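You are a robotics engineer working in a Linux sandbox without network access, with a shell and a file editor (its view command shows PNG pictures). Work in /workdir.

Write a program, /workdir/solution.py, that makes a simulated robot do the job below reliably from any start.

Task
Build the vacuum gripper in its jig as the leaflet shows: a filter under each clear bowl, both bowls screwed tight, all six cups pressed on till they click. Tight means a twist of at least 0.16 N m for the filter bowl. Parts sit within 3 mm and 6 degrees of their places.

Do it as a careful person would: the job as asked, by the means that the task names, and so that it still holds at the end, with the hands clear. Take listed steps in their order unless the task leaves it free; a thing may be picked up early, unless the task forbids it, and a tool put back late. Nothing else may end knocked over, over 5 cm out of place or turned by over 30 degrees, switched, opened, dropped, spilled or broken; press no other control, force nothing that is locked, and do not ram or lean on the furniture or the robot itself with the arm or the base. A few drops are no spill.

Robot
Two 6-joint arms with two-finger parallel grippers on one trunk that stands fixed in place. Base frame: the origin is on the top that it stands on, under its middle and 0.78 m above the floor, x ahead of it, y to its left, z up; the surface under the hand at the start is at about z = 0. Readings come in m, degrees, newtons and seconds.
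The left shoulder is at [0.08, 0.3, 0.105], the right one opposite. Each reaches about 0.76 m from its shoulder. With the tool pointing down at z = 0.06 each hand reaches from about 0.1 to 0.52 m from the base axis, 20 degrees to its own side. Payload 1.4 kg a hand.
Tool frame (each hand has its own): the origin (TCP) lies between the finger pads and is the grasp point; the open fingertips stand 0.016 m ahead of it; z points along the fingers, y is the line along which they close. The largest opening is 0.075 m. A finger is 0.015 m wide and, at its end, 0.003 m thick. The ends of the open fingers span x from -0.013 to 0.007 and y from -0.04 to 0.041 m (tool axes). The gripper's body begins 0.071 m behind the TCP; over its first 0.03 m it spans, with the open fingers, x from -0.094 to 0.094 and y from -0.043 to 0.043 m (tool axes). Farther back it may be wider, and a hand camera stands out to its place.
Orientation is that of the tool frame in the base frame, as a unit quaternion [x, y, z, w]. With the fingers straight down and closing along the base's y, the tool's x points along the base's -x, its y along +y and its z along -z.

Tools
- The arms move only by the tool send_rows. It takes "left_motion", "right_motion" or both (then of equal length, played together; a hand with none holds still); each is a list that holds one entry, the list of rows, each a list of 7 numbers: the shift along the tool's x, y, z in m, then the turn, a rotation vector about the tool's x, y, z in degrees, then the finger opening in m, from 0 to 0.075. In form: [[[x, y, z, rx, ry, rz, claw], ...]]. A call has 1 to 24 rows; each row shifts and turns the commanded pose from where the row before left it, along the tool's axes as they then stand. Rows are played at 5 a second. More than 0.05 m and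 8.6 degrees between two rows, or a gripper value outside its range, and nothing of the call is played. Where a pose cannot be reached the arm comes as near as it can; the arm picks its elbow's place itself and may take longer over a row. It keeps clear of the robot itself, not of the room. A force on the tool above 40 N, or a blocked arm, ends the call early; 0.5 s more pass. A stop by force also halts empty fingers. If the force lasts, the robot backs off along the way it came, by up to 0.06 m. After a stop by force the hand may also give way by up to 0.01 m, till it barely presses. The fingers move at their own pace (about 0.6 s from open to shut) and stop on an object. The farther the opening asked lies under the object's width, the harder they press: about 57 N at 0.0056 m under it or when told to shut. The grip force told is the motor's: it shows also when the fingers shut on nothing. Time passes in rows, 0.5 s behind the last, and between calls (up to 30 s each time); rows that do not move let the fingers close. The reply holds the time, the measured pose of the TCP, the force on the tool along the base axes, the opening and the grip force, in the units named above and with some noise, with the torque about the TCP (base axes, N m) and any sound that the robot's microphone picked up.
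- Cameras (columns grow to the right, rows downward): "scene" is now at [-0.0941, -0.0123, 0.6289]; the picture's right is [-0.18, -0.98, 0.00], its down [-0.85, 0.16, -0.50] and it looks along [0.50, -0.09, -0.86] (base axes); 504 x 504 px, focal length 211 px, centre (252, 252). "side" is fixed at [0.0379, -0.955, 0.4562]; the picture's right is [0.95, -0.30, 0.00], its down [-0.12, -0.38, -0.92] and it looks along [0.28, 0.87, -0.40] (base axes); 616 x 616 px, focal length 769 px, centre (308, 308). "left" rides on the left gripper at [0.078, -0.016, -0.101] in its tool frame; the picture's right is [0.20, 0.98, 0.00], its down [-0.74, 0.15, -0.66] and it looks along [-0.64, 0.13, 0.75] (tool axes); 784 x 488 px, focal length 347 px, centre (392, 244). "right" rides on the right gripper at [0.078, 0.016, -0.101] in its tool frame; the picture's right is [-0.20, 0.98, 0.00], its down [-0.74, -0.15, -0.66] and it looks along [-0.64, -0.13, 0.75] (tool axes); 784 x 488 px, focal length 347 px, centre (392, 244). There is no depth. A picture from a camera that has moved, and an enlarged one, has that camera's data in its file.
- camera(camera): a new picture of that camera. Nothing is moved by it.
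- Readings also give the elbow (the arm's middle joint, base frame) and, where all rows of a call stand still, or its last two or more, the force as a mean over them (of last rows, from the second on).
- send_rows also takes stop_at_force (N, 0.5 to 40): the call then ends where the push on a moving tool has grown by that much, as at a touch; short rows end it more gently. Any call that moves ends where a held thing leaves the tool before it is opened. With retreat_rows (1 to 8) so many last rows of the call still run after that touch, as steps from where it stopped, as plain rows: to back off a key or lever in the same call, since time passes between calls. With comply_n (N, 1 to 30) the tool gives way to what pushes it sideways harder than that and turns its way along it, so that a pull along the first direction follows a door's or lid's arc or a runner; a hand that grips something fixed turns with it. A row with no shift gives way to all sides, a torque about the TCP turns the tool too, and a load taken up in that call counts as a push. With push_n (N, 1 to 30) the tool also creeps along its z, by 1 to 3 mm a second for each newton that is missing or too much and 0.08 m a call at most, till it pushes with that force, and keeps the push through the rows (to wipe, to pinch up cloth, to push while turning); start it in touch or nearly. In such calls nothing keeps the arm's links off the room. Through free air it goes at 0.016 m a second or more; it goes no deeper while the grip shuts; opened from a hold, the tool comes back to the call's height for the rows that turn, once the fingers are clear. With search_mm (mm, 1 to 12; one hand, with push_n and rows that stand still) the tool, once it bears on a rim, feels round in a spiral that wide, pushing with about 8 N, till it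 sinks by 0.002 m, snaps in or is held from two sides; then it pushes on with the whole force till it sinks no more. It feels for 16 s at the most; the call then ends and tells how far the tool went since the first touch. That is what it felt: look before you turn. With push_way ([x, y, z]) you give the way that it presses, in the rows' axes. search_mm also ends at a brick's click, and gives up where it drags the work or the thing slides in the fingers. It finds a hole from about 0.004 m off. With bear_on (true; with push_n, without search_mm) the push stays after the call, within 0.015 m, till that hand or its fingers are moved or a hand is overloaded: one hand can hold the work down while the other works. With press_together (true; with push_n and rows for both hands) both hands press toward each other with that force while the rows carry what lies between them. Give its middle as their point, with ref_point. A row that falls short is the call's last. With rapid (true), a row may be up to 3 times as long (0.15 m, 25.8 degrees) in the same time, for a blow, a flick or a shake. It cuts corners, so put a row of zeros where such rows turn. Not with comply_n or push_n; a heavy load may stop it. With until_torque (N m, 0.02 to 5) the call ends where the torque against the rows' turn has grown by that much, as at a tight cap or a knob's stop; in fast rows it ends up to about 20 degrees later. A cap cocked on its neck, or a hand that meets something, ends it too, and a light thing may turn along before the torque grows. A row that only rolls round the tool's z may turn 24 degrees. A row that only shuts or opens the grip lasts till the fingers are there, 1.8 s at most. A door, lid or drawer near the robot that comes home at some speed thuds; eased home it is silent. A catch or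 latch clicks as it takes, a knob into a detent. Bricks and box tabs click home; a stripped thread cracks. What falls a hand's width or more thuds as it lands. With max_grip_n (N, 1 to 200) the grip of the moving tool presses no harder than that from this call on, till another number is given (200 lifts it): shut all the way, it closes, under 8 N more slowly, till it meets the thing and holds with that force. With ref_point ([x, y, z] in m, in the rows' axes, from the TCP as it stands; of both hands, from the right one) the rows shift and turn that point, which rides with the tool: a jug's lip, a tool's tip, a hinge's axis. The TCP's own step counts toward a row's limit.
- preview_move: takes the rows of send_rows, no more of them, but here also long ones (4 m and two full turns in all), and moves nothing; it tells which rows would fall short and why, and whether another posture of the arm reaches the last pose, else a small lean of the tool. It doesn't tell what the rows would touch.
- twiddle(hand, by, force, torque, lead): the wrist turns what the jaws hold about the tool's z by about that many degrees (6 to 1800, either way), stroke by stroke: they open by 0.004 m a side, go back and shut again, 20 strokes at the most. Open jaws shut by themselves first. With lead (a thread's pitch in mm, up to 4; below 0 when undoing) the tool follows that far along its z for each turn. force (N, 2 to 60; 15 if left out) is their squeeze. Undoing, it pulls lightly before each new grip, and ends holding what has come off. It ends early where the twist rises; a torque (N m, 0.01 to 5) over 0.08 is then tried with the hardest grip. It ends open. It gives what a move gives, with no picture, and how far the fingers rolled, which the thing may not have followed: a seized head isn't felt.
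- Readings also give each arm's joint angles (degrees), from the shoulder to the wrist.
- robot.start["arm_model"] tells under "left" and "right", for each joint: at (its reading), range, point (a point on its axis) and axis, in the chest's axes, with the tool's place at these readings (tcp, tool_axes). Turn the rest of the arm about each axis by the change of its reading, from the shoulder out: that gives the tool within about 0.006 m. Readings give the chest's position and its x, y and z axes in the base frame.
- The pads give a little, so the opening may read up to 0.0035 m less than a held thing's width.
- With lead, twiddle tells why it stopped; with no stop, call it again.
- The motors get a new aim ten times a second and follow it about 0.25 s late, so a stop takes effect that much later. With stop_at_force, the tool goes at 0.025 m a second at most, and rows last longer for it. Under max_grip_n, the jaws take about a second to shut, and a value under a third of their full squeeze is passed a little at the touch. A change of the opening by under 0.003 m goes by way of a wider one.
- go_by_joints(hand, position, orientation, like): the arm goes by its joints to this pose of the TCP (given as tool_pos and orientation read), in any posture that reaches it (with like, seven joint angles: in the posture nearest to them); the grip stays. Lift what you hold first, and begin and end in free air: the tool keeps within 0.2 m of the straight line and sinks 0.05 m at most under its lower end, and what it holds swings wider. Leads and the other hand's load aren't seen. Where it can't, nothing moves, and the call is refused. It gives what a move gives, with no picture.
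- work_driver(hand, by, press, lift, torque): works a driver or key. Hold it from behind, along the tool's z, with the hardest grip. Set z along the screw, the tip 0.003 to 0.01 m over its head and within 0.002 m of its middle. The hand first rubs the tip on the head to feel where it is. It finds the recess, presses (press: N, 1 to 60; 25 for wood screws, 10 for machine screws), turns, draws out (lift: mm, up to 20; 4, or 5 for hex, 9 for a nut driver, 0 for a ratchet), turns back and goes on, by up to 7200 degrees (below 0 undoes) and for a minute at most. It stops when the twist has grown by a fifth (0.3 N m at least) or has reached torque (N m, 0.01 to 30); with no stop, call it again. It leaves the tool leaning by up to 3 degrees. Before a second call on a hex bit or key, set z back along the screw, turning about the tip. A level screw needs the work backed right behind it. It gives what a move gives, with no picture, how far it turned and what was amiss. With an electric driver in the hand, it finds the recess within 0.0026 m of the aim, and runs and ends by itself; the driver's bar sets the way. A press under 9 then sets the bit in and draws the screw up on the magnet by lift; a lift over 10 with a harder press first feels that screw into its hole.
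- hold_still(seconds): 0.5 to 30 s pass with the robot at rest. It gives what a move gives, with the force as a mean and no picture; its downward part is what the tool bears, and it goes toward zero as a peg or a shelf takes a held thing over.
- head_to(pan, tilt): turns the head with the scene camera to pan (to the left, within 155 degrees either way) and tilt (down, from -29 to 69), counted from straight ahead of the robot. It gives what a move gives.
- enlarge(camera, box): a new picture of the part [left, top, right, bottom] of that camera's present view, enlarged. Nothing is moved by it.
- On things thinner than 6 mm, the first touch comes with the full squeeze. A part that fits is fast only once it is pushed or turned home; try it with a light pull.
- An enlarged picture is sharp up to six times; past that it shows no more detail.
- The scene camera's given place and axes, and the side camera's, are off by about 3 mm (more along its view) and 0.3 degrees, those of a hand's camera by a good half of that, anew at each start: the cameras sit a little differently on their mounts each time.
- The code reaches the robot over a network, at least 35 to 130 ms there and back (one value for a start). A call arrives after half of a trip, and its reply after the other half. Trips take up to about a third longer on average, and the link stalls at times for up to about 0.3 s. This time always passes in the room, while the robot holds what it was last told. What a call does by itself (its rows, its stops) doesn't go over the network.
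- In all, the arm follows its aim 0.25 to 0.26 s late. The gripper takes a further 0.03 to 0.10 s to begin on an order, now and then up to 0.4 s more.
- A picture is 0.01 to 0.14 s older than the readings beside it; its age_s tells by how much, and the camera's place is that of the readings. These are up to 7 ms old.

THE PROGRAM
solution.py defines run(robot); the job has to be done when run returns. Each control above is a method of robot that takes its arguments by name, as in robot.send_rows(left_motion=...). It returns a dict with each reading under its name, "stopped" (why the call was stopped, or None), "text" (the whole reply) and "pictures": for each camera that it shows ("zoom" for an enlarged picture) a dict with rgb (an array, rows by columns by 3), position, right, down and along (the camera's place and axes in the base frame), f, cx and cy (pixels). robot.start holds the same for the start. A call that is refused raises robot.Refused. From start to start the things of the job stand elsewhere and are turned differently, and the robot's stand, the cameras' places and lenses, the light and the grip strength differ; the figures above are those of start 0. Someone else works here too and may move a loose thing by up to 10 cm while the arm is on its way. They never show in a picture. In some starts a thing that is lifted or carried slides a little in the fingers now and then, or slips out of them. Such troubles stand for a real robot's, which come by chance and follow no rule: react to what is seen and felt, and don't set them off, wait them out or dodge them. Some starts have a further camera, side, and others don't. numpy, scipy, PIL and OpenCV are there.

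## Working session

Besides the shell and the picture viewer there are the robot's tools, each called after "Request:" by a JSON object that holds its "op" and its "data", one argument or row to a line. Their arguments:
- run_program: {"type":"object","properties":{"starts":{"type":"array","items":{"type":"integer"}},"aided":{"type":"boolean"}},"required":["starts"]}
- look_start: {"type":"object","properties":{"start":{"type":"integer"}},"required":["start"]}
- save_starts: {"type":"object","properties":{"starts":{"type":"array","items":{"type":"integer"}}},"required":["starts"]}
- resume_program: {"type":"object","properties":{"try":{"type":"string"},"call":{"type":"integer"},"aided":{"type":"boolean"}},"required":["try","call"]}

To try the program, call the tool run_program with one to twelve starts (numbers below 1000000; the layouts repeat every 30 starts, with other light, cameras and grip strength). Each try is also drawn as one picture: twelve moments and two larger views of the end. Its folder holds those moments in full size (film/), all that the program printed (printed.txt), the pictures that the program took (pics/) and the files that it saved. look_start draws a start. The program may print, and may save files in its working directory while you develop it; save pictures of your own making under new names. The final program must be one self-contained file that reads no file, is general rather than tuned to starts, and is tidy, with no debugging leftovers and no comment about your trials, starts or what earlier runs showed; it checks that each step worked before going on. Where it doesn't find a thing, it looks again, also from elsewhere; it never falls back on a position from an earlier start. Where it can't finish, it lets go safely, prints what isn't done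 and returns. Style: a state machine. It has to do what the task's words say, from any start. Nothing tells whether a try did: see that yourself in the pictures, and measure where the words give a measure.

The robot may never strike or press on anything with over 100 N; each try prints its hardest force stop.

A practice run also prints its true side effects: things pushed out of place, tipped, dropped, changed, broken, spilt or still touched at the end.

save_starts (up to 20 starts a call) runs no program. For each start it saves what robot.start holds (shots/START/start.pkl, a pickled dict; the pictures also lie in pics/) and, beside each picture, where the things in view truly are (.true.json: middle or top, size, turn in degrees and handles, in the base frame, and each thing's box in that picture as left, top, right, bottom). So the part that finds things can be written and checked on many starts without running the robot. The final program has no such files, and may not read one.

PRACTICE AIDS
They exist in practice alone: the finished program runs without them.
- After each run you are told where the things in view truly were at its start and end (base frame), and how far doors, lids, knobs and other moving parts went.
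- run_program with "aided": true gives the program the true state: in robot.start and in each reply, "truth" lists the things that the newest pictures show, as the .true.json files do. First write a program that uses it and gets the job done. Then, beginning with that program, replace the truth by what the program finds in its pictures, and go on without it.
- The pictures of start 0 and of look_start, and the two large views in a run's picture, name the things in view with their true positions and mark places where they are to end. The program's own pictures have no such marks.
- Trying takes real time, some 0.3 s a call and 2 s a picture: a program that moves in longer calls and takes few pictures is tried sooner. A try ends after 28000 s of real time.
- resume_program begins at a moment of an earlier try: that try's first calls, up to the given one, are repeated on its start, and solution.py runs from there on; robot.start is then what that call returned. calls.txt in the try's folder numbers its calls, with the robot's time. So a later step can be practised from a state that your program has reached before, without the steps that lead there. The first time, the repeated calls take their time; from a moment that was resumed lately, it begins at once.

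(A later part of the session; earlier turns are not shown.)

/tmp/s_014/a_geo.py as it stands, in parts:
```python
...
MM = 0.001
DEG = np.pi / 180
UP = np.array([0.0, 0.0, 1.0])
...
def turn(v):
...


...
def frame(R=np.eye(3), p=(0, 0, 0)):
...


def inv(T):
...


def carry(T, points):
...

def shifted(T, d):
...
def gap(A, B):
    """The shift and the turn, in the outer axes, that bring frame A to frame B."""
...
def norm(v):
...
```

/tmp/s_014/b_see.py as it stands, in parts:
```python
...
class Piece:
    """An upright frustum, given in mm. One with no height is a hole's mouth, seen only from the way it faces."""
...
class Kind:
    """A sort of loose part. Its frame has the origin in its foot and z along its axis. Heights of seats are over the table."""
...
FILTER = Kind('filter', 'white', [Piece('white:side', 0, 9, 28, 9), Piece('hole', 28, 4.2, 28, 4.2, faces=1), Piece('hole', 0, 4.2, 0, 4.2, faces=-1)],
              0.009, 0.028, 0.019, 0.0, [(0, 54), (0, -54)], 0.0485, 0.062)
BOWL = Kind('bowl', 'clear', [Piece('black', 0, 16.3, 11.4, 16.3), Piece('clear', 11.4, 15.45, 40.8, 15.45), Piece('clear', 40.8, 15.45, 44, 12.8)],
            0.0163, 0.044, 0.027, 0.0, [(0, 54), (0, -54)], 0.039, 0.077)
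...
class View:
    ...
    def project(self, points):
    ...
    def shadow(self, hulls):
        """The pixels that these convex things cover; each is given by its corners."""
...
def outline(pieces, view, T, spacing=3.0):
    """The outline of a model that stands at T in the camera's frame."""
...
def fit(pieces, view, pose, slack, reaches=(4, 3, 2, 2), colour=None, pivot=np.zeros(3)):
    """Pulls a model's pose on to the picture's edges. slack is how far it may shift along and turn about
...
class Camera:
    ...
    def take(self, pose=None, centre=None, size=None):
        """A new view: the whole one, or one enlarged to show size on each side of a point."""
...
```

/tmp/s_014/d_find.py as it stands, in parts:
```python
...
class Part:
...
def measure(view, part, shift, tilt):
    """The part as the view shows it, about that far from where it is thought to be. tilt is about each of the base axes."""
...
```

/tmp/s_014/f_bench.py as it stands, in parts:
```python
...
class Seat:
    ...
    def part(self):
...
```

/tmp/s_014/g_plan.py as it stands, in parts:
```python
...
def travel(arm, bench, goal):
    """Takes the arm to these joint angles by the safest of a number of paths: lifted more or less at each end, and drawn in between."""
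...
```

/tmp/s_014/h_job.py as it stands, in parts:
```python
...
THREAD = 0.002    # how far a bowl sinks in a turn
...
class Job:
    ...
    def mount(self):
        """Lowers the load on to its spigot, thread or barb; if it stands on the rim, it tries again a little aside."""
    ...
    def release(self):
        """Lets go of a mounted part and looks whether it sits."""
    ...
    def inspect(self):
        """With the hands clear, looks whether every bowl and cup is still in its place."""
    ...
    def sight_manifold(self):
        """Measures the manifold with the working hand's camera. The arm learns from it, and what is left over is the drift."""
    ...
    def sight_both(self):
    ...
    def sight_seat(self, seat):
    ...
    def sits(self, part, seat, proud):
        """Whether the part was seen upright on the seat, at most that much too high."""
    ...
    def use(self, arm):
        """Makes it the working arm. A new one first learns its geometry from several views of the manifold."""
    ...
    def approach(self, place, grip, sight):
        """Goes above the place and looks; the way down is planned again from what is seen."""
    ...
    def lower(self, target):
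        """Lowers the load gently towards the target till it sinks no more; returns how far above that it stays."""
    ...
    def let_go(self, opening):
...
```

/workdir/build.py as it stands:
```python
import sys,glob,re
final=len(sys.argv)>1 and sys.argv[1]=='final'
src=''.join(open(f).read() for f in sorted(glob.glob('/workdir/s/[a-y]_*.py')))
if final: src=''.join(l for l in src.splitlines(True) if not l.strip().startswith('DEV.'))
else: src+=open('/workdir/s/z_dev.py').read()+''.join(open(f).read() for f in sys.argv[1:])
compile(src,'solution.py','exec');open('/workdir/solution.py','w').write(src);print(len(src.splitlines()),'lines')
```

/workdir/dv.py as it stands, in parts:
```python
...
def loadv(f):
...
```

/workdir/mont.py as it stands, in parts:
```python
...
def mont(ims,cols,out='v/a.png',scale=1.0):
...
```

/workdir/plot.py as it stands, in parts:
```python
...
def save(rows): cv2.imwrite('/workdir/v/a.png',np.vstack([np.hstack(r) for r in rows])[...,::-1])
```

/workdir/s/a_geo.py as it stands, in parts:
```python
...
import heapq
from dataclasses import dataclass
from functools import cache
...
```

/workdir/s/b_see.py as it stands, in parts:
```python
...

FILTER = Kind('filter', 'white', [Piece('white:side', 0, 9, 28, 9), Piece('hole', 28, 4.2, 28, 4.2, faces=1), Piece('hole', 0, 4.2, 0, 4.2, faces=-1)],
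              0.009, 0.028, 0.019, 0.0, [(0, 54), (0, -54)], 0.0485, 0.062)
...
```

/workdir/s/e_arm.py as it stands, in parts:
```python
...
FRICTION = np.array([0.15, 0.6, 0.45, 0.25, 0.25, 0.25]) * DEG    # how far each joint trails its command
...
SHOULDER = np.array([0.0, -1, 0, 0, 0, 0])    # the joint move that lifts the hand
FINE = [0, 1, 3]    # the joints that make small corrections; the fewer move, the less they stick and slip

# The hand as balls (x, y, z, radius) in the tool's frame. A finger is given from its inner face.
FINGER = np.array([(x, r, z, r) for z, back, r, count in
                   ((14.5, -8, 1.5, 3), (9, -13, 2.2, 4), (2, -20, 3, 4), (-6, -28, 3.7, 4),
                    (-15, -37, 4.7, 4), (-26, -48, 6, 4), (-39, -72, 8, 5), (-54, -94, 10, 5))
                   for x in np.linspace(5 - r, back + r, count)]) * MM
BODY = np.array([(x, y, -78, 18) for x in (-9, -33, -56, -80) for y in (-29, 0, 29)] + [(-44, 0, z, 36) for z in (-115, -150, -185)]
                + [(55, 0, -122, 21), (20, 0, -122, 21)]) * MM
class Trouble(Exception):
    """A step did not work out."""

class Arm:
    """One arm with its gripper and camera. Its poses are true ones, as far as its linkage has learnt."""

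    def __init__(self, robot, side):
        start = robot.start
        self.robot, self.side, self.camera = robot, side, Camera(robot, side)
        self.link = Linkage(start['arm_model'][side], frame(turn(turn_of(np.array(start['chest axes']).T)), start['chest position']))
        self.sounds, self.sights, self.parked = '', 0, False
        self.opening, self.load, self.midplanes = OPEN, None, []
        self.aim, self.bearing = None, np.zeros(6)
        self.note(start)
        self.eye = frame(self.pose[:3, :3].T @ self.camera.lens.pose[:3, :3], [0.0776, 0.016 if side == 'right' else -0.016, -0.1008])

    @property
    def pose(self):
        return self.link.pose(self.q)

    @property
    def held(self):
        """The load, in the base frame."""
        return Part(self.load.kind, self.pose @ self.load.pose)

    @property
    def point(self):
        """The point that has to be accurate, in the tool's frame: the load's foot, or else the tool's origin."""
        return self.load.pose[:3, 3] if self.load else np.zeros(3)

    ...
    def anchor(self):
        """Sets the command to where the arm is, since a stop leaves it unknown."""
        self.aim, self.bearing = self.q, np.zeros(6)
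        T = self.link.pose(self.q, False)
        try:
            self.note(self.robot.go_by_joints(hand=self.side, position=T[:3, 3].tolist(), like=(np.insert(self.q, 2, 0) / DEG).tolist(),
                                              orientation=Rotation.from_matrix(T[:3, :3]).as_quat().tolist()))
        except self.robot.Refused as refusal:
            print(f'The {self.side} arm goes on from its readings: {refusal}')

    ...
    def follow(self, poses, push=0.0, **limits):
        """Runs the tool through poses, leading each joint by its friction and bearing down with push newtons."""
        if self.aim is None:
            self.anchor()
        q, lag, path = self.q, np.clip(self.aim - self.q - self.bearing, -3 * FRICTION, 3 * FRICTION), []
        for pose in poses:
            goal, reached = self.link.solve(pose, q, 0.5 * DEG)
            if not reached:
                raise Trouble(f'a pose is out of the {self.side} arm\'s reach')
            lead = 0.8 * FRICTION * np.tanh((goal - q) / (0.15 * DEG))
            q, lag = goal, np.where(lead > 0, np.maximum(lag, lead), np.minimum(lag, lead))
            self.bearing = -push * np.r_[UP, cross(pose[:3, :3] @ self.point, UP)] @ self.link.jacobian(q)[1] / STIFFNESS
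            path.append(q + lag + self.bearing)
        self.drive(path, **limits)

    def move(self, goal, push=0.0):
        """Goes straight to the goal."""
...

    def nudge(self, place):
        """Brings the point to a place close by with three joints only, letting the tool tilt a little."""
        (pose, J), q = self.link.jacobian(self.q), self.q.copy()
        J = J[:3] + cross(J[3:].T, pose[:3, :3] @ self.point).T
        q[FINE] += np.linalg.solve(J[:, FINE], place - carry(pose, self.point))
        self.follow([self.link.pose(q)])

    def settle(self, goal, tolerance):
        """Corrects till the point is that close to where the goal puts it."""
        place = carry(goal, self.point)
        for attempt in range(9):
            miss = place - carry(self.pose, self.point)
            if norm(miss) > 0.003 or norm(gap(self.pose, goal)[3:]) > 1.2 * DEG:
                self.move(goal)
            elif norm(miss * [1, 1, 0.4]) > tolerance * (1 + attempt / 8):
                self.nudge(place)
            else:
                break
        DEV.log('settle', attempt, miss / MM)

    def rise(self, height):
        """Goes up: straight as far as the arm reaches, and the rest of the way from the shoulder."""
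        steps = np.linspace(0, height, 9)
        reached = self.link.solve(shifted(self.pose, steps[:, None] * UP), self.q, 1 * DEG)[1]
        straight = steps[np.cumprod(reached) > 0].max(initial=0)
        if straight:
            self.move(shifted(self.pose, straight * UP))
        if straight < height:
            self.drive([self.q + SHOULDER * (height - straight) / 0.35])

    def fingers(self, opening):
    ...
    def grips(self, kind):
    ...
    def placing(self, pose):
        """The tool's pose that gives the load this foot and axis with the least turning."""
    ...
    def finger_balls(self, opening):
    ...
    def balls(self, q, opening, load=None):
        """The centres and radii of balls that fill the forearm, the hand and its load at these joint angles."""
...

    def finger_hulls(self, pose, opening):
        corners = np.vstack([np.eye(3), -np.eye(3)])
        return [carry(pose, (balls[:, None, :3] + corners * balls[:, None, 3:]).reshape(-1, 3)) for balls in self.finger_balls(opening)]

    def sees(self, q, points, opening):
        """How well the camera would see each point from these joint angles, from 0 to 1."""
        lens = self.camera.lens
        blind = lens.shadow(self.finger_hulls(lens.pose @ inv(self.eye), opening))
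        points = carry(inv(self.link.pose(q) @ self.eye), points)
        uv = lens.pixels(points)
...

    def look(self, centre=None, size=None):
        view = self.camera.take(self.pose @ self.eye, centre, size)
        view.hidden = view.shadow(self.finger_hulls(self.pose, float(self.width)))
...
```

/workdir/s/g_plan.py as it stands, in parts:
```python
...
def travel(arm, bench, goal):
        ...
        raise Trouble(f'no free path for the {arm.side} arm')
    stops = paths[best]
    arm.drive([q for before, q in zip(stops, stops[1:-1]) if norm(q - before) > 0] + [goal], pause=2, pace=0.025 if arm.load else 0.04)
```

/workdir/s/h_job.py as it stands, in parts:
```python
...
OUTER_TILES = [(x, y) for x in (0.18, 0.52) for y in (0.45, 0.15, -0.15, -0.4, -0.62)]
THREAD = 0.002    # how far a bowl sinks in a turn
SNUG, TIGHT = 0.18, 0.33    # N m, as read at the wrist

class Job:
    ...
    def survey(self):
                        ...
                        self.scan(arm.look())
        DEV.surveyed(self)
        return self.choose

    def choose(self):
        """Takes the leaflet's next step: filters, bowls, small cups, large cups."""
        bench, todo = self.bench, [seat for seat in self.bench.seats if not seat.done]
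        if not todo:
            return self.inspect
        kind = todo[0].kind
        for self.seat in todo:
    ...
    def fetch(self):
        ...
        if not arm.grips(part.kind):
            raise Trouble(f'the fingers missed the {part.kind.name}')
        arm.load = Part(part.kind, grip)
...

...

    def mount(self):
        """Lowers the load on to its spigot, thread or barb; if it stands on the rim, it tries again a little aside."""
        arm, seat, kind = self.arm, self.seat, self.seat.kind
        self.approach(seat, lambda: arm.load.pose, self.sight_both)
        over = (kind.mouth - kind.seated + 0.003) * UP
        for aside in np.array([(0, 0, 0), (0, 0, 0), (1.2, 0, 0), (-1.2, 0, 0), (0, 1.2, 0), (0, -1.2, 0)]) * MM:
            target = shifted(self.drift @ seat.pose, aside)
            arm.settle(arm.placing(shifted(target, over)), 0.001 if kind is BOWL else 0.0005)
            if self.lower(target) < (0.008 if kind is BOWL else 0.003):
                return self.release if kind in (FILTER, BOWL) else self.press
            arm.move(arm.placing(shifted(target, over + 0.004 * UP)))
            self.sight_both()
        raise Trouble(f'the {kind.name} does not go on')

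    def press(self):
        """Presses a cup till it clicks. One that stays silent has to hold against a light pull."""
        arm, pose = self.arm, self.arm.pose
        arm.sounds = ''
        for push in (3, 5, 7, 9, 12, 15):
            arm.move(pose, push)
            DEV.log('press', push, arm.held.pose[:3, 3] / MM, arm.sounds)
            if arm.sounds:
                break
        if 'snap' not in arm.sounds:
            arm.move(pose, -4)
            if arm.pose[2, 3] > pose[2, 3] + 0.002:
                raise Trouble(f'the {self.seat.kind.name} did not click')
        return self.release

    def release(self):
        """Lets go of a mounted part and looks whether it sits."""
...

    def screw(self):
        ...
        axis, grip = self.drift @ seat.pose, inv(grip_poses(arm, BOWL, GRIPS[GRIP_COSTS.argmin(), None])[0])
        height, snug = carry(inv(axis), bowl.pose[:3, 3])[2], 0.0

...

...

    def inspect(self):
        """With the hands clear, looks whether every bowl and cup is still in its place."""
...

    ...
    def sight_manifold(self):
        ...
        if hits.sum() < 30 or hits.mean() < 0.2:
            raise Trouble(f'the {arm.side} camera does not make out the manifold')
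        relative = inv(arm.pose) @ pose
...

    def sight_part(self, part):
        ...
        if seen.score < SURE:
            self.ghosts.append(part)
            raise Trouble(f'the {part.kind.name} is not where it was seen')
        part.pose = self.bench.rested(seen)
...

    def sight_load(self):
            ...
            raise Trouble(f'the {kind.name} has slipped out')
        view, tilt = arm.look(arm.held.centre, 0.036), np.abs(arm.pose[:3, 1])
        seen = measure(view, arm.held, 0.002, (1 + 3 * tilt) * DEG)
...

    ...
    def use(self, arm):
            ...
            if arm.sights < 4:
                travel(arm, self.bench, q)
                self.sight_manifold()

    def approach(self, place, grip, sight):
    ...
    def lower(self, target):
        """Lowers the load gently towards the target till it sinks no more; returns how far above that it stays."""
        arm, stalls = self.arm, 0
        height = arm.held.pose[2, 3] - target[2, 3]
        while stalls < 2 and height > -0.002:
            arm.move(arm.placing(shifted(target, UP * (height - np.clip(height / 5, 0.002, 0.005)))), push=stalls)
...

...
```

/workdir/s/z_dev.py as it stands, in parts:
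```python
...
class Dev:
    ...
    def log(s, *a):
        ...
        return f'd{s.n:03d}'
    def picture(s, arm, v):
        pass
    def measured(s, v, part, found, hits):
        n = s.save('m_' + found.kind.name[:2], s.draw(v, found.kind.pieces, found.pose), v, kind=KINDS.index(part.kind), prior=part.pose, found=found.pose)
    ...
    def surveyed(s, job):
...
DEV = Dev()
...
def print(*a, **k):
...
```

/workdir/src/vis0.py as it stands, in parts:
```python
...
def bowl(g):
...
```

```bash
cd /workdir && cat mont.py && python - <<'E'
exec(open('dv.py').read())
R='runs/014_start30/'
fs=[glob.glob(R+f'd{n:03d}*.jpg')[0] for n in (12,15,17,21,37,51)]
ims=[cv2.imread(f)[...,::-1] for f in fs]
print([i.shape for i in ims])
Image.fromarray(np.vstack([np.hstack([i[:,142:642] for i in ims[:3]]),np.hstack([i[:,142:642] for i in ims[3:]])])).save('v/a.png')
E
```

```text
import sys,numpy as np
from PIL import Image
def mont(ims,cols,out='v/a.png',scale=1.0):
    ims=[Image.fromarray(i) if isinstance(i,np.ndarray) else (Image.open(i).convert('RGB') if isinstance(i,str) else i) for i in ims]
    if scale!=1: ims=[i.resize((int(i.width*scale),int(i.height*scale)),Image.LANCZOS) for i in ims]
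    w=max(i.width for i in ims);h=max(i.height for i in ims)
    W=Image.new('RGB',(w*min(cols,len(ims)),h*((len(ims)+cols-1)//cols)))
    for k,i in enumerate(ims): W.paste(i,(w*(k%cols),h*(k//cols)))
    W.save(out)
if __name__=='__main__':
    mont(sys.argv[3:],int(sys.argv[1]),scale=float(sys.argv[2]))
[(488, 784, 3), (488, 784, 3), (488, 784, 3), (488, 784, 3), (488, 784, 3), (488, 784, 3)]
```

View /workdir/v/a.png

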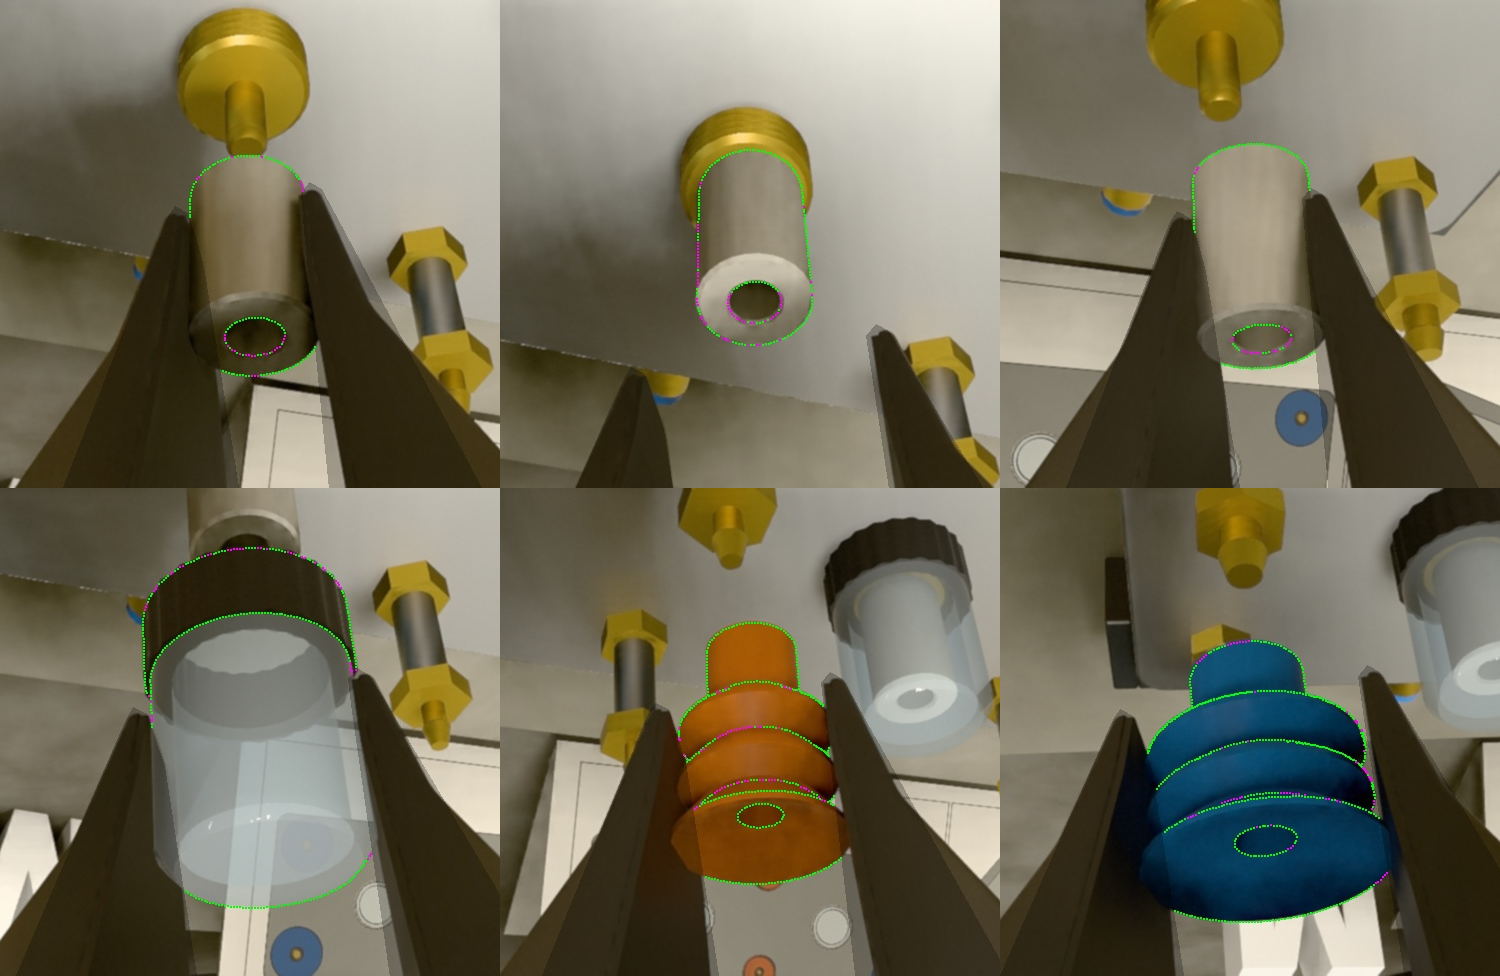

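```bash
cd /workdir && cat > ed.py <<'E'
def sub(f,a,b,n=1):
    f='/workdir/s/'+[x for x in __import__('os').listdir('/workdir/s') if x.startswith(f)][0];t=open(f).read()
    assert t.count(a)==n,(f,a,t.count(a));open(f,'w').write(t.replace(a,b))
def between(f,a,b,new):
    f='/workdir/s/'+[x for x in __import__('os').listdir('/workdir/s') if x.startswith(f)][0];t=open(f).read()
    assert t.count(a)==1,(f,a,t.count(a));i=t.index(a);j=t.index(b,i+1) if b else len(t);open(f,'w').write(t[:i]+new+t[j:])
E
python - <<'E'
from ed import *
sub('e','FINE = [0, 1, 3]    # the joints that make small corrections; the fewer move, the less they stick and slip\n','')
between('e','    def nudge(','    def rise(','''    def settle(self, goal, tolerance):
        """Corrects till the point is that close, sideways, to where the goal puts it. The joints stick and slip, so it may take a few goes."""
        for attempt in range(8):
            miss = carry(goal, self.point) - carry(self.pose, self.point)
            if norm(miss * [1, 1, 0.4]) < tolerance * (1 + attempt / 6) and norm(gap(self.pose, goal)[3:]) < 1 * DEG:
                break
            self.move(goal)
        DEV.log('settle', attempt, miss / MM)

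''')
sub('e','np.clip(self.aim - self.q - self.bearing, -3 * FRICTION, 3 * FRICTION)','np.clip(0.75 * (self.aim - self.q - self.bearing), -3 * FRICTION, 3 * FRICTION)')
between('e','    def finger_hulls(','    def sees(','''    def finger_hulls(self, pose, opening, which=slice(None)):
        corners = np.vstack([np.eye(3), -np.eye(3)])
        return [carry(pose, (balls[which, None, :3] + corners * balls[which, None, 3:]).reshape(-1, 3)) for balls in self.finger_balls(opening)]

''')
between('e','    def look(','','''    def look(self, centre=None, size=None, which=slice(None)):
        """A view in which the fingers, or those of their balls, are marked as in the way."""
        view = self.camera.take(self.pose @ self.eye, centre, size)
        view.hidden = view.shadow(self.finger_hulls(self.pose, float(self.width), which))
        return view
''')
sub('e','BODY = np','FINGER_FRONT = FINGER[:, 0] + FINGER[:, 3] > 0.004\nBODY = np')
sub('h','arm.look(arm.held.centre, 0.036)','arm.look(arm.held.centre, 0.036, FINGER_FRONT)')
sub('a',"""FILTER = Kind('filter', 'white', [Piece('white:side', 0, 9, 28, 9), Piece('hole', 28, 4.2, 28, 4.2, faces=1), Piece('hole', 0, 4.2, 0, 4.2, faces=-1)],""",
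"""FILTER = Kind('filter', 'white', [Piece('white', 0, 8.35, 0.65, 9), Piece('white', 0.65, 9, 27.35, 9), Piece('white', 27.35, 9, 28, 8.35),
                                  Piece('hole', 28, 4.2, 28, 4.2, faces=1), Piece('hole', 0, 4.2, 0, 4.2, faces=-1)],""")
sub('g',"""    stops = paths[best]
""","""    stops = paths[best]
    arm.anchor()
""")
sub('g',"pace=0.025 if arm.load else 0.04)\n","pace=0.025 if arm.load else 0.04)\n    DEV.log('lag', (arm.aim - arm.q) / DEG)\n")
sub('e','''"""Sets the command to where the arm is, since a stop leaves it unknown."""''','''"""Sets the command to where the arm is: a stop leaves it unknown, and many rows let it wander."""''')
# calibration
sub('h',"""        DEV.surveyed(self)
        return self.choose
""","""        DEV.surveyed(self)
        return self.choose if any(arm.sights for arm in self.arms) else self.calibrate

    def calibrate(self):
        \"\"\"Lets both arms learn their geometry while the manifold is still bare.\"\"\"
        for arm in self.arms:
            self.use(arm)
        return self.choose
""")
sub('h',"""                travel(arm, self.bench, q)
                self.sight_manifold()
""","""                with suppress(Unseen):
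                    travel(arm, self.bench, q)
                    self.sight_manifold()
""")
sub('a','from dataclasses','from contextlib import suppress\nfrom dataclasses')
sub('e','''class Arm:''','''class Unseen(Trouble):
    """A camera did not make out what it looked for."""


class Arm:''')
sub('h',"raise Trouble(f'the {arm.side} camera does not","raise Unseen(f'the {arm.side} camera does not")
# mounting
between('h','    def mount(','    def release(','''    def mount(self):
        """Lowers the load on to its spigot, thread or barb; if it stands on the rim, it tries again a little aside."""
        arm, seat, kind = self.arm, self.seat, self.seat.kind
        self.approach(seat, lambda: arm.load.pose, self.sight_both)
        over, arm.sounds = (kind.mouth - kind.seated + 0.003) * UP, ''
        for aside in np.array([(0, 0, 0)] * 3 + [(1.3, 0, 0), (-1.3, 0, 0), (0, 1.3, 0), (0, -1.3, 0)]) * MM:
            target = shifted(self.drift @ seat.pose, aside)
            arm.settle(arm.placing(shifted(target, over)), 0.001 if kind is BOWL else 0.0006)
            if self.lower(target) < (0.008 if kind is BOWL else 0.004):
                return self.release if kind in (FILTER, BOWL) or arm.clicked else self.press
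            arm.move(arm.placing(shifted(target, over + 0.006 * UP)))
            self.sight_both()
        raise Trouble(f'the {kind.name} does not go on')

    def press(self):
        """Presses a cup till it clicks. One that stays silent has to hold against a light pull."""
        arm, pose = self.arm, self.arm.pose
        arm.sounds = ''
        for push in (3, 5, 7, 9, 12, 15):
            arm.move(pose, push)
            DEV.log('press', push, arm.held.pose[:3, 3] / MM, arm.sounds)
            if arm.clicked:
                return self.release
        arm.move(pose, -4)
        if arm.pose[2, 3] > pose[2, 3] + 0.002:
            raise Trouble(f'the {self.seat.kind.name} did not click')
        return self.release

''')
sub('e','''    @property
    def point(self):''','''    @property
    def clicked(self):
        return 'snap' in self.sounds

    @property
    def point(self):''')
sub('h',"""        arm, stalls = self.arm, 0
        height = arm.held.pose[2, 3] - target[2, 3]
        while stalls < 2 and height > -0.002:""","""        arm, stalls = self.arm, 0
        arm.sounds, height = '', arm.held.pose[2, 3] - target[2, 3]
        while stalls < 3 and height > -0.003 and not arm.clicked:""")
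sub('h',"over, arm.sounds = (kind.mouth - kind.seated + 0.003) * UP, ''","over = (kind.mouth - kind.seated + 0.003) * UP")
sub('h',"till it sinks no more; returns","till it clicks or sinks no more; returns")
sub('h',"""            raise Trouble(f'the fingers missed the {part.kind.name}')""","""            self.ghosts.append(part)
            raise Trouble(f'the fingers missed the {part.kind.name}')""")
# screwing
between('h','        height, snug = carry(inv(axis)','    def inspect(','''        height, snug, idle = min(carry(inv(axis), bowl.pose[:3, 3])[2] - 0.001, TURNS * THREAD), 0.0, [0.06]

        def tool(roll):
            return axis @ frame(turn(np.multiply.outer(roll, UP)), max(height, 0) * UP) @ grip

        arm.settle(shifted(tool(rolls[0]), 0.03 * UP), 0.002)
        while height > -1.5 * THREAD:
            arm.settle(tool(rolls[0]), 0.001)
            arm.fingers(0.0)
            if not arm.grips(BOWL):
                raise Trouble('the fingers missed the bowl')
            roll = rolls[0]
            while roll > rolls[1]:
                step = 4 * DEG if snug else np.clip((height / THREAD - 0.15) * 360 * DEG, 7.8 * DEG, 70 * DEG)
                step = min(step, roll - rolls[1] + 1e-6)
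                arm.follow(tool(roll - np.linspace(0, step, int(step / (7.9 * DEG)) + 2)[1:]), push=2, until_torque=0.6)
                roll, height, twist = roll - step, height - step * THREAD / (360 * DEG), arm.moment[2] - min(np.median(idle), 0.2)
                snug = snug + step if twist > SNUG else 0.0
                idle += [arm.moment[2]] * int(height > THREAD)
                DEV.log('turn', round(roll / DEG), round(height / MM, 2), carry(inv(axis) @ arm.pose @ inv(grip), np.zeros(3)) / MM, arm.moment[2], (arm.aim - arm.q)[5] / DEG, arm.width)
                if (twist > TIGHT and snug > 10 * DEG) or snug > 50 * DEG:
                    self.let_go(opening)
                    self.sight_manifold()
                    if not self.sits(self.sight_seat(seat), seat, 0.002):
                        raise Trouble('the bowl is stiff before it is down')
                    seat.done = True
                    return self.choose
            arm.move(arm.pose)
            arm.fingers(opening)
            arm.anchor()
            arm.follow(tool(np.linspace(roll, rolls[0], 24)[1:]))
        raise Trouble('the bowl turns without getting tight')

''')
sub('h',"""THREAD = 0.002    # how far a bowl sinks in a turn
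SNUG, TIGHT = 0.18, 0.33    # N m, as read at the wrist""","""THREAD, TURNS = 0.002, 3    # how far a bowl sinks in a turn, and how many it takes
SNUG, TIGHT = 0.12, 0.27    # N m over what the wrist reads while the bowl runs freely""")
E
python build.py && python plan_test.py 3
```

```text
1527 lines
3 10 5s fR10:7 fR20:7 bR10:6 bR10:6 sR20:6 sR10:7 lR10:6 lR20:6 lR30:6 lL20:7Traceback (most recent call last):
  File "<stdin>", line 27, in <module>
  File "/workdir/ed.py", line 3, in sub
    assert t.count(a)==n,(f,a,t.count(a));open(f,'w').write(t.replace(a,b))
           ^^^^^^^^^^^^^
AssertionError: ('/workdir/s/a_geo.py', "FILTER = Kind('filter', 'white', [Piece('white:side', 0, 9, 28, 9), Piece('hole', 28, 4.2, 28, 4.2, faces=1), Piece('hole', 0, 4.2, 0, 4.2, faces=-1)],", 0)
```

```bash
cd /workdir && grep -n "^FILTER" s/*.py | cut -c1-60; tail -12 s/a_geo.py | cut -c1-80; python - <<'E'
from ed import *
sub('b',"""FILTER = Kind('filter', 'white', [Piece('white:side', 0, 9, 28, 9), Piece('hole', 28, 4.2, 28, 4.2, faces=1), Piece('hole', 0, 4.2, 0, 4.2, faces=-1)],""",
"""FILTER = Kind('filter', 'white', [Piece('white', 0, 8.35, 0.65, 9), Piece('white', 0.65, 9, 27.35, 9), Piece('white', 27.35, 9, 28, 8.35),
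                                  Piece('hole', 28, 4.2, 28, 4.2, faces=1), Piece('hole', 0, 4.2, 0, 4.2, faces=-1)],""")
sub('g',"""    stops = paths[best]
""","""    stops = paths[best]
    arm.anchor()
""")
sub('g',"pace=0.025 if arm.load else 0.04)\n","pace=0.025 if arm.load else 0.04)\n    DEV.log('lag', (arm.aim - arm.q) / DEG)\n")
sub('e','''"""Sets the command to where the arm is, since a stop leaves it unknown."""''','''"""Sets the command to where the arm is: a stop leaves it unknown, and many rows let it wander."""''')
# calibration
sub('h',"""        DEV.surveyed(self)
        return self.choose
""","""        DEV.surveyed(self)
        return self.choose if any(arm.sights for arm in self.arms) else self.calibrate

    def calibrate(self):
        \"\"\"Lets both arms learn their geometry while the manifold is still bare.\"\"\"
        for arm in self.arms:
            self.use(arm)
        return self.choose
""")
sub('h',"""                travel(arm, self.bench, q)
                self.sight_manifold()
""","""                with suppress(Unseen):
                    travel(arm, self.bench, q)
                    self.sight_manifold()
""")
sub('a','from dataclasses','from contextlib import suppress\nfrom dataclasses')
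sub('e','''class Arm:''','''class Unseen(Trouble):
    """A camera did not make out what it looked for."""


class Arm:''')
sub('h',"raise Trouble(f'the {arm.side} camera does not","raise Unseen(f'the {arm.side} camera does not")
# mounting
between('h','    def mount(','    def release(','''    def mount(self):
        """Lowers the load on to its spigot, thread or barb; if it stands on the rim, it tries again a little aside."""
        arm, seat, kind = self.arm, self.seat, self.seat.kind
        self.approach(seat, lambda: arm.load.pose, self.sight_both)
        over = (kind.mouth - kind.seated + 0.003) * UP
        for aside in np.array([(0, 0, 0)] * 3 + [(1.3, 0, 0), (-1.3, 0, 0), (0, 1.3, 0), (0, -1.3, 0)]) * MM:
            target = shifted(self.drift @ seat.pose, aside)
            arm.settle(arm.placing(shifted(target, over)), 0.001 if kind is BOWL else 0.0006)
            if self.lower(target) < (0.008 if kind is BOWL else 0.004):
                return self.release if kind in (FILTER, BOWL) or arm.clicked else self.press
            arm.move(arm.placing(shifted(target, over + 0.006 * UP)))
            self.sight_both()
        raise Trouble(f'the {kind.name} does not go on')

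    def press(self):
        """Presses a cup till it clicks. One that stays silent has to hold against a light pull."""
        arm, pose = self.arm, self.arm.pose
        arm.sounds = ''
        for push in (3, 5, 7, 9, 12, 15):
            arm.move(pose, push)
            DEV.log('press', push, arm.held.pose[:3, 3] / MM, arm.sounds)
            if arm.clicked:
                return self.release
        arm.move(pose, -4)
        if arm.pose[2, 3] > pose[2, 3] + 0.002:
            raise Trouble(f'the {self.seat.kind.name} did not click')
        return self.release

''')
sub('e','''    @property
    def point(self):''','''    @property
    def clicked(self):
        return 'snap' in self.sounds

    @property
    def point(self):''')
sub('h',"""        arm, stalls = self.arm, 0
        height = arm.held.pose[2, 3] - target[2, 3]
        while stalls < 2 and height > -0.002:""","""        arm, stalls = self.arm, 0
        arm.sounds, height = '', arm.held.pose[2, 3] - target[2, 3]
        while stalls < 3 and height > -0.003 and not arm.clicked:""")
sub('h',"till it sinks no more; returns","till it clicks or sinks no more; returns")
sub('h',"""            raise Trouble(f'the fingers missed the {part.kind.name}')""","""            self.ghosts.append(part)
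            raise Trouble(f'the fingers missed the {part.kind.name}')""")
# screwing
between('h','        height, snug = carry(inv(axis)','    def inspect(','''        height, snug, idle = min(carry(inv(axis), bowl.pose[:3, 3])[2] - 0.001, TURNS * THREAD), 0.0, [0.06]

        def tool(roll):
            return axis @ frame(turn(np.multiply.outer(roll, UP)), max(height, 0) * UP) @ grip

        arm.settle(shifted(tool(rolls[0]), 0.03 * UP), 0.002)
        while height > -1.5 * THREAD:
            arm.settle(tool(rolls[0]), 0.001)
            arm.fingers(0.0)
            if not arm.grips(BOWL):
                raise Trouble('the fingers missed the bowl')
            roll = rolls[0]
            while roll > rolls[1]:
                step = 4 * DEG if snug else np.clip((height / THREAD - 0.15) * 360 * DEG, 7.8 * DEG, 70 * DEG)
                step = min(step, roll - rolls[1] + 1e-6)
                arm.follow(tool(roll - np.linspace(0, step, int(step / (7.9 * DEG)) + 2)[1:]), push=2, until_torque=0.6)
                roll, height, twist = roll - step, height - step * THREAD / (360 * DEG), arm.moment[2] - min(np.median(idle), 0.2)
                snug = snug + step if twist > SNUG else 0.0
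                idle += [arm.moment[2]] * int(height > THREAD)
                DEV.log('turn', round(roll / DEG), round(height / MM, 2), carry(inv(axis) @ arm.pose @ inv(grip), np.zeros(3)) / MM, arm.moment[2], (arm.aim - arm.q)[5] / DEG, arm.width)
                if (twist > TIGHT and snug > 10 * DEG) or snug > 50 * DEG:
                    self.let_go(opening)
                    self.sight_manifold()
                    if not self.sits(self.sight_seat(seat), seat, 0.002):
                        raise Trouble('the bowl is stiff before it is down')
                    seat.done = True
                    return self.choose
            arm.move(arm.pose)
            arm.fingers(opening)
            arm.anchor()
            arm.follow(tool(np.linspace(roll, rolls[0], 24)[1:]))
        raise Trouble('the bowl turns without getting tight')

''')
sub('h',"""THREAD = 0.002    # how far a bowl sinks in a turn
SNUG, TIGHT = 0.18, 0.33    # N m, as read at the wrist""","""THREAD, TURNS = 0.002, 3    # how far a bowl sinks in a turn, and how many it takes
SNUG, TIGHT = 0.12, 0.27    # N m over what the wrist reads while the bowl runs freely""")
# keep the hand cameras' first views for offline work
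sub('z',"    def picture(s, arm, v):\n        pass\n","")
E
python build.py; df -h /workdir | tail -1; du -sh runs/014_start30; du -sh runs/014_start30/pics
python - <<'E'
exec(open('/workdir/dv.py').read())
for f in ('d012_m_fi','d017_m_fi','d015_m_fi','d019_m_fi'):
    v,d=loadv(f'/workdir/runs/014_start30/{f}.pkl');p=measure(v,Part(FILTER,d['prior']),0.002,2*DEG);print(p.score,(p.pose[:3,3]-d['found'][:3,3])/MM)
E
```

```text
s/b_see.py:44:FILTER = Kind('filter', 'white', [Piece('white
    heading, rise = np.broadcast_arrays(heading, rise)
    return np.stack([np.cos(heading) * np.cos(rise), np.sin(heading) * np.cos(ri


def attitude(yaw, pitch):
    """The tool pointing down with its camera looking towards yaw; pitch swings 
    x, z = -direction(yaw, pitch), direction(yaw, np.subtract(pitch, np.pi / 2))
    return np.stack([x, cross(z, x), z], -1)


def grid(*ranges):
    return np.stack(np.meshgrid(*ranges, indexing='ij'), -1).reshape(-1, len(ran
1546 lines
/dev/vda        252G  2.3G   79G   3% /
94M	runs/014_start30
40M	runs/014_start30/pics
0.5042470361124359 [-2.61 -0.84  2.88]
0.6133169934640522 [-2.5  -1.21  1.87]
0.8812908496732025 [-1.87 -0.79  2.7 ]
0.8848039215686274 [-2.74 -1.28  3.17]
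```

```bash
cd /workdir && python - <<'E'
exec(open('/workdir/dv.py').read())
ims=[]
for f in ('d015_m_fi','d019_m_fi','d011_m_fi','d016_m_fi'):
    v,d=loadv(f'/workdir/runs/014_start30/{f}.pkl');p=measure(v,Part(FILTER,d['prior']),0.002 if f in('d015_m_fi','d019_m_fi') else .008,2*DEG);print(p.score,(p.pose[:3,3]-d['prior'][:3,3])/MM,(d['found'][:3,3]-d['prior'][:3,3])/MM)
    c=v.project(p.centre).astype(int);x0,y0=max(c[0]-90,0),max(c[1]-130,0)
    im=cv2.resize(v.raw[y0:y0+260,x0:x0+180],None,fx=2.2,fy=2.2,interpolation=cv2.INTER_CUBIC);ims.append(im.copy())
    o=outline(FILTER.pieces,v,inv(v.pose)@p.pose)
    for uv in np.round((o.uv-[x0,y0]+.5)*2.2-.5).astype(int): cv2.circle(im,tuple(map(int,uv)),1,(0,255,0),-1)
    ims.append(im)
mont(ims,4)
E
```

```text
0.8825980392156864 [-1.19 -0.25  1.98] [ 0.67  0.54 -0.71]
0.886029411764706 [-1.43 -0.24  2.21] [ 1.29  1.03 -0.92]
0.9061274509803923 [-6.09  1.82  3.81] [-4.95 -0.02  0.69]
0.8340686274509804 [-0.33 -1.3   2.54] [ 1.21  0.84 -0.35]
```

View /workdir/v/a.png

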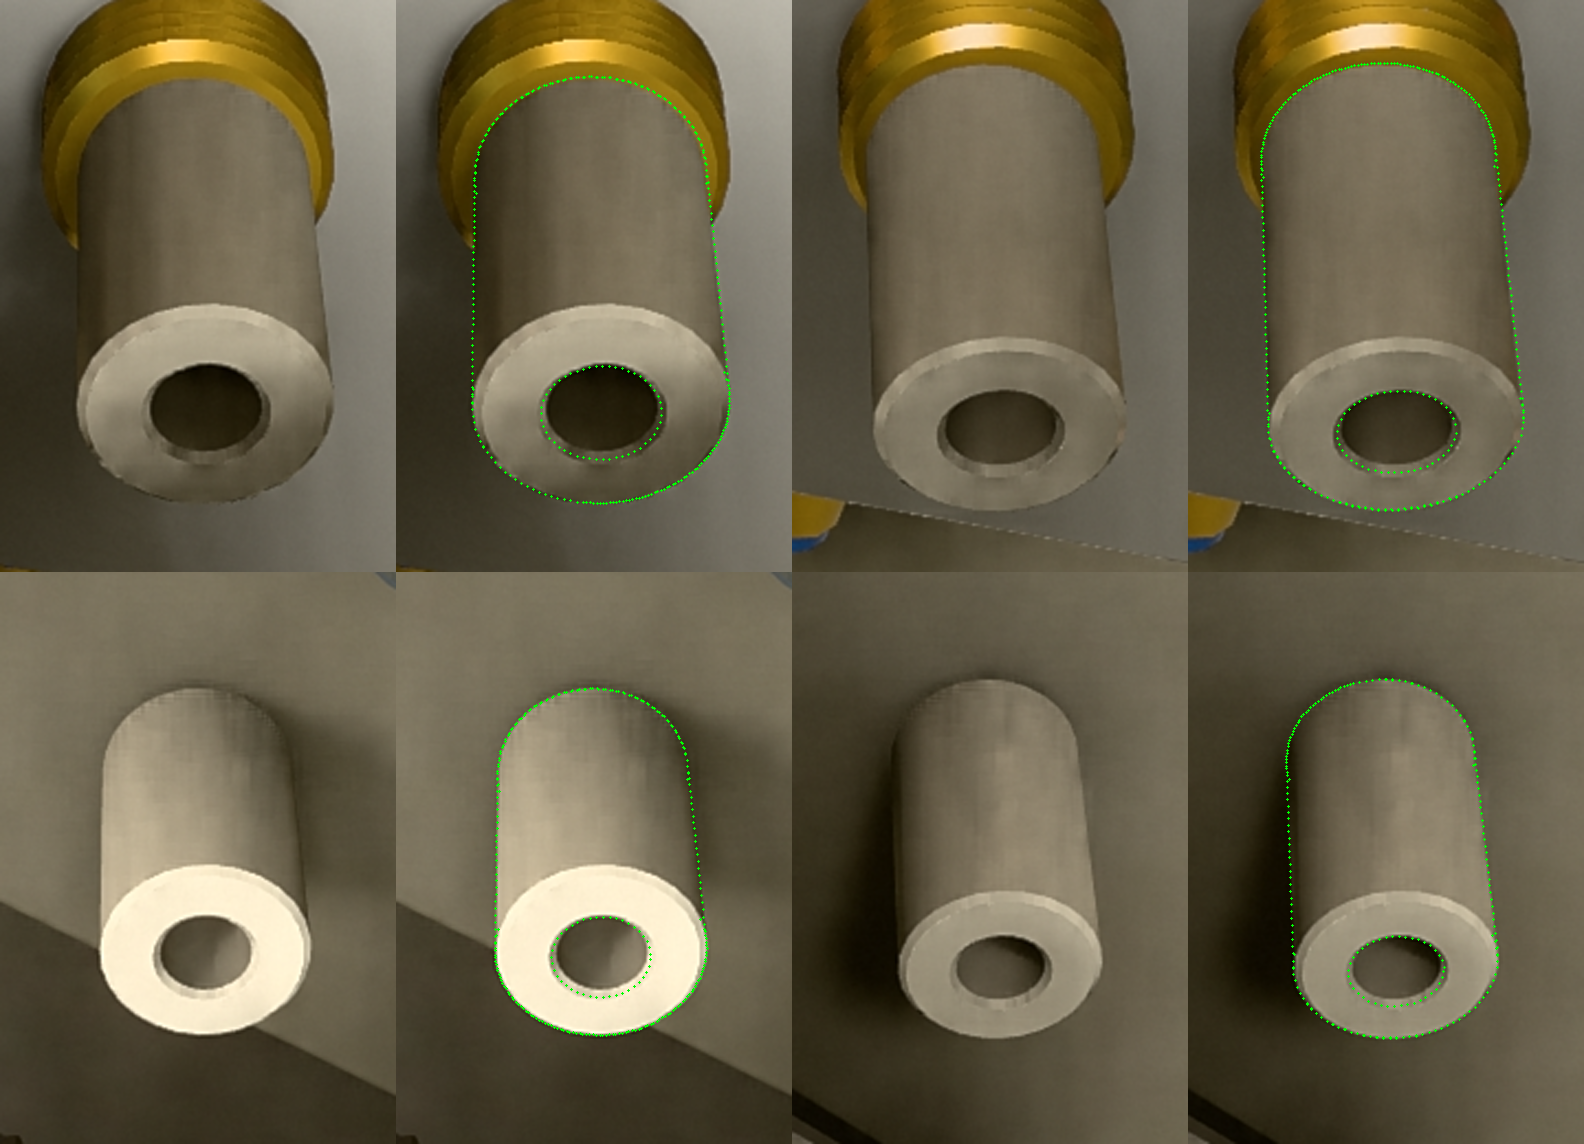

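```bash
cd /workdir && python - <<'E'
exec(open('/workdir/dv.py').read())
V=[loadv(f'/workdir/runs/014_start30/{f}.pkl') for f in ('d015_m_fi','d019_m_fi','d011_m_fi','d016_m_fi','d012_m_fi','d017_m_fi')]
for r,c,b in ((9,.5,.5),(9,.5,0.01),(9,.4,.4),(9.05,.5,.5),(9.1,.5,.5),(9,.3,.3)):
    P=[Piece('white', 0, r-b, b, r), Piece('white', b, r, 28-c, r), Piece('white:top', 28-c, r, 28, r-c),Piece('hole', 27.5, 3.95, 27.5, 3.95, faces=1)]
    out=[]
    for i,(v,d) in enumerate(V):
        p,h=fit(P,v,d['found'],[0.005]*3+[0.1]*3,(6,4,3,2,2,2),pivot=FILTER.middle);ref=d['prior'] if i<2 else d['found']
        out.append(str((p[:3,3]-ref[:3,3])/MM)+' %.2f'%h.mean())
    print(r,c,b,*out)
E
```

```text
9 0.5 0.5 [-0.84 -0.13  1.53] 0.97 [-0.74  0.03  1.35] 0.98 [-0.86  1.34  2.29] 0.92 [-1.07 -1.54  1.93] 0.95 [-1.86 -0.6   1.91] 0.97 [-1.92 -0.94  1.36] 0.91
9 0.5 0.01 [-0.27  0.14  1.08] 0.95 [-0.01  0.31  0.92] 0.97 [-0.58  0.89  1.91] 0.96 [-0.62 -0.94  1.48] 0.96 [-1.04 -0.32  1.4 ] 0.97 [-0.7  -0.3   0.74] 0.92
9 0.4 0.4 [-0.69 -0.06  1.4 ] 0.94 [-0.52  0.11  1.19] 0.95 [-0.74  1.15  2.03] 0.95 [-0.91 -1.33  1.71] 0.93 [-1.58 -0.5   1.68] 0.93 [-1.54 -0.72  1.14] 0.89
9.05 0.5 0.5 [-0.49 -0.01  1.01] 0.98 [-0.42  0.16  0.97] 0.98 [-0.64  1.04  1.73] 0.93 [-0.82 -1.23  1.47] 0.95 [-1.59 -0.49  1.63] 0.97 [-1.72 -0.87  1.22] 0.90
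9.1 0.5 0.5 [-0.14  0.12  0.48] 0.98 [-0.09  0.29  0.59] 0.98 [-0.44  0.75  1.22] 0.91 [-0.59 -0.94  1.03] 0.95 [-1.33 -0.4   1.36] 0.97 [-1.51 -0.79  1.07] 0.91
9 0.3 0.3 [-0.55 -0.    1.29] 0.90 [-0.35  0.18  1.1 ] 0.93 [-0.65  0.99  1.84] 0.95 [-0.77 -1.14  1.53] 0.92 [-1.28 -0.39  1.42] 0.86 [-1.42 -0.68  0.7 ] 0.92
```

```bash
cd /workdir && python - <<'E'
from ed import *
between('b',"FILTER = Kind(","BOWL = Kind(","""FILTER = Kind('filter', 'white', [Piece('white', 0, 8.6, 0.5, 9.1), Piece('white', 0.5, 9.1, 27.5, 9.1), Piece('white:top', 27.5, 9.1, 28, 8.6),
                                  Piece('hole', 27.5, 3.95, 27.5, 3.95, faces=1), Piece('hole', 0.5, 3.95, 0.5, 3.95, faces=-1)],
              0.009, 0.028, 0.019, 0.0, [(0, 54), (0, -54)], 0.0487, 0.062)
""")
E
python build.py
```

```text
1546 lines
```

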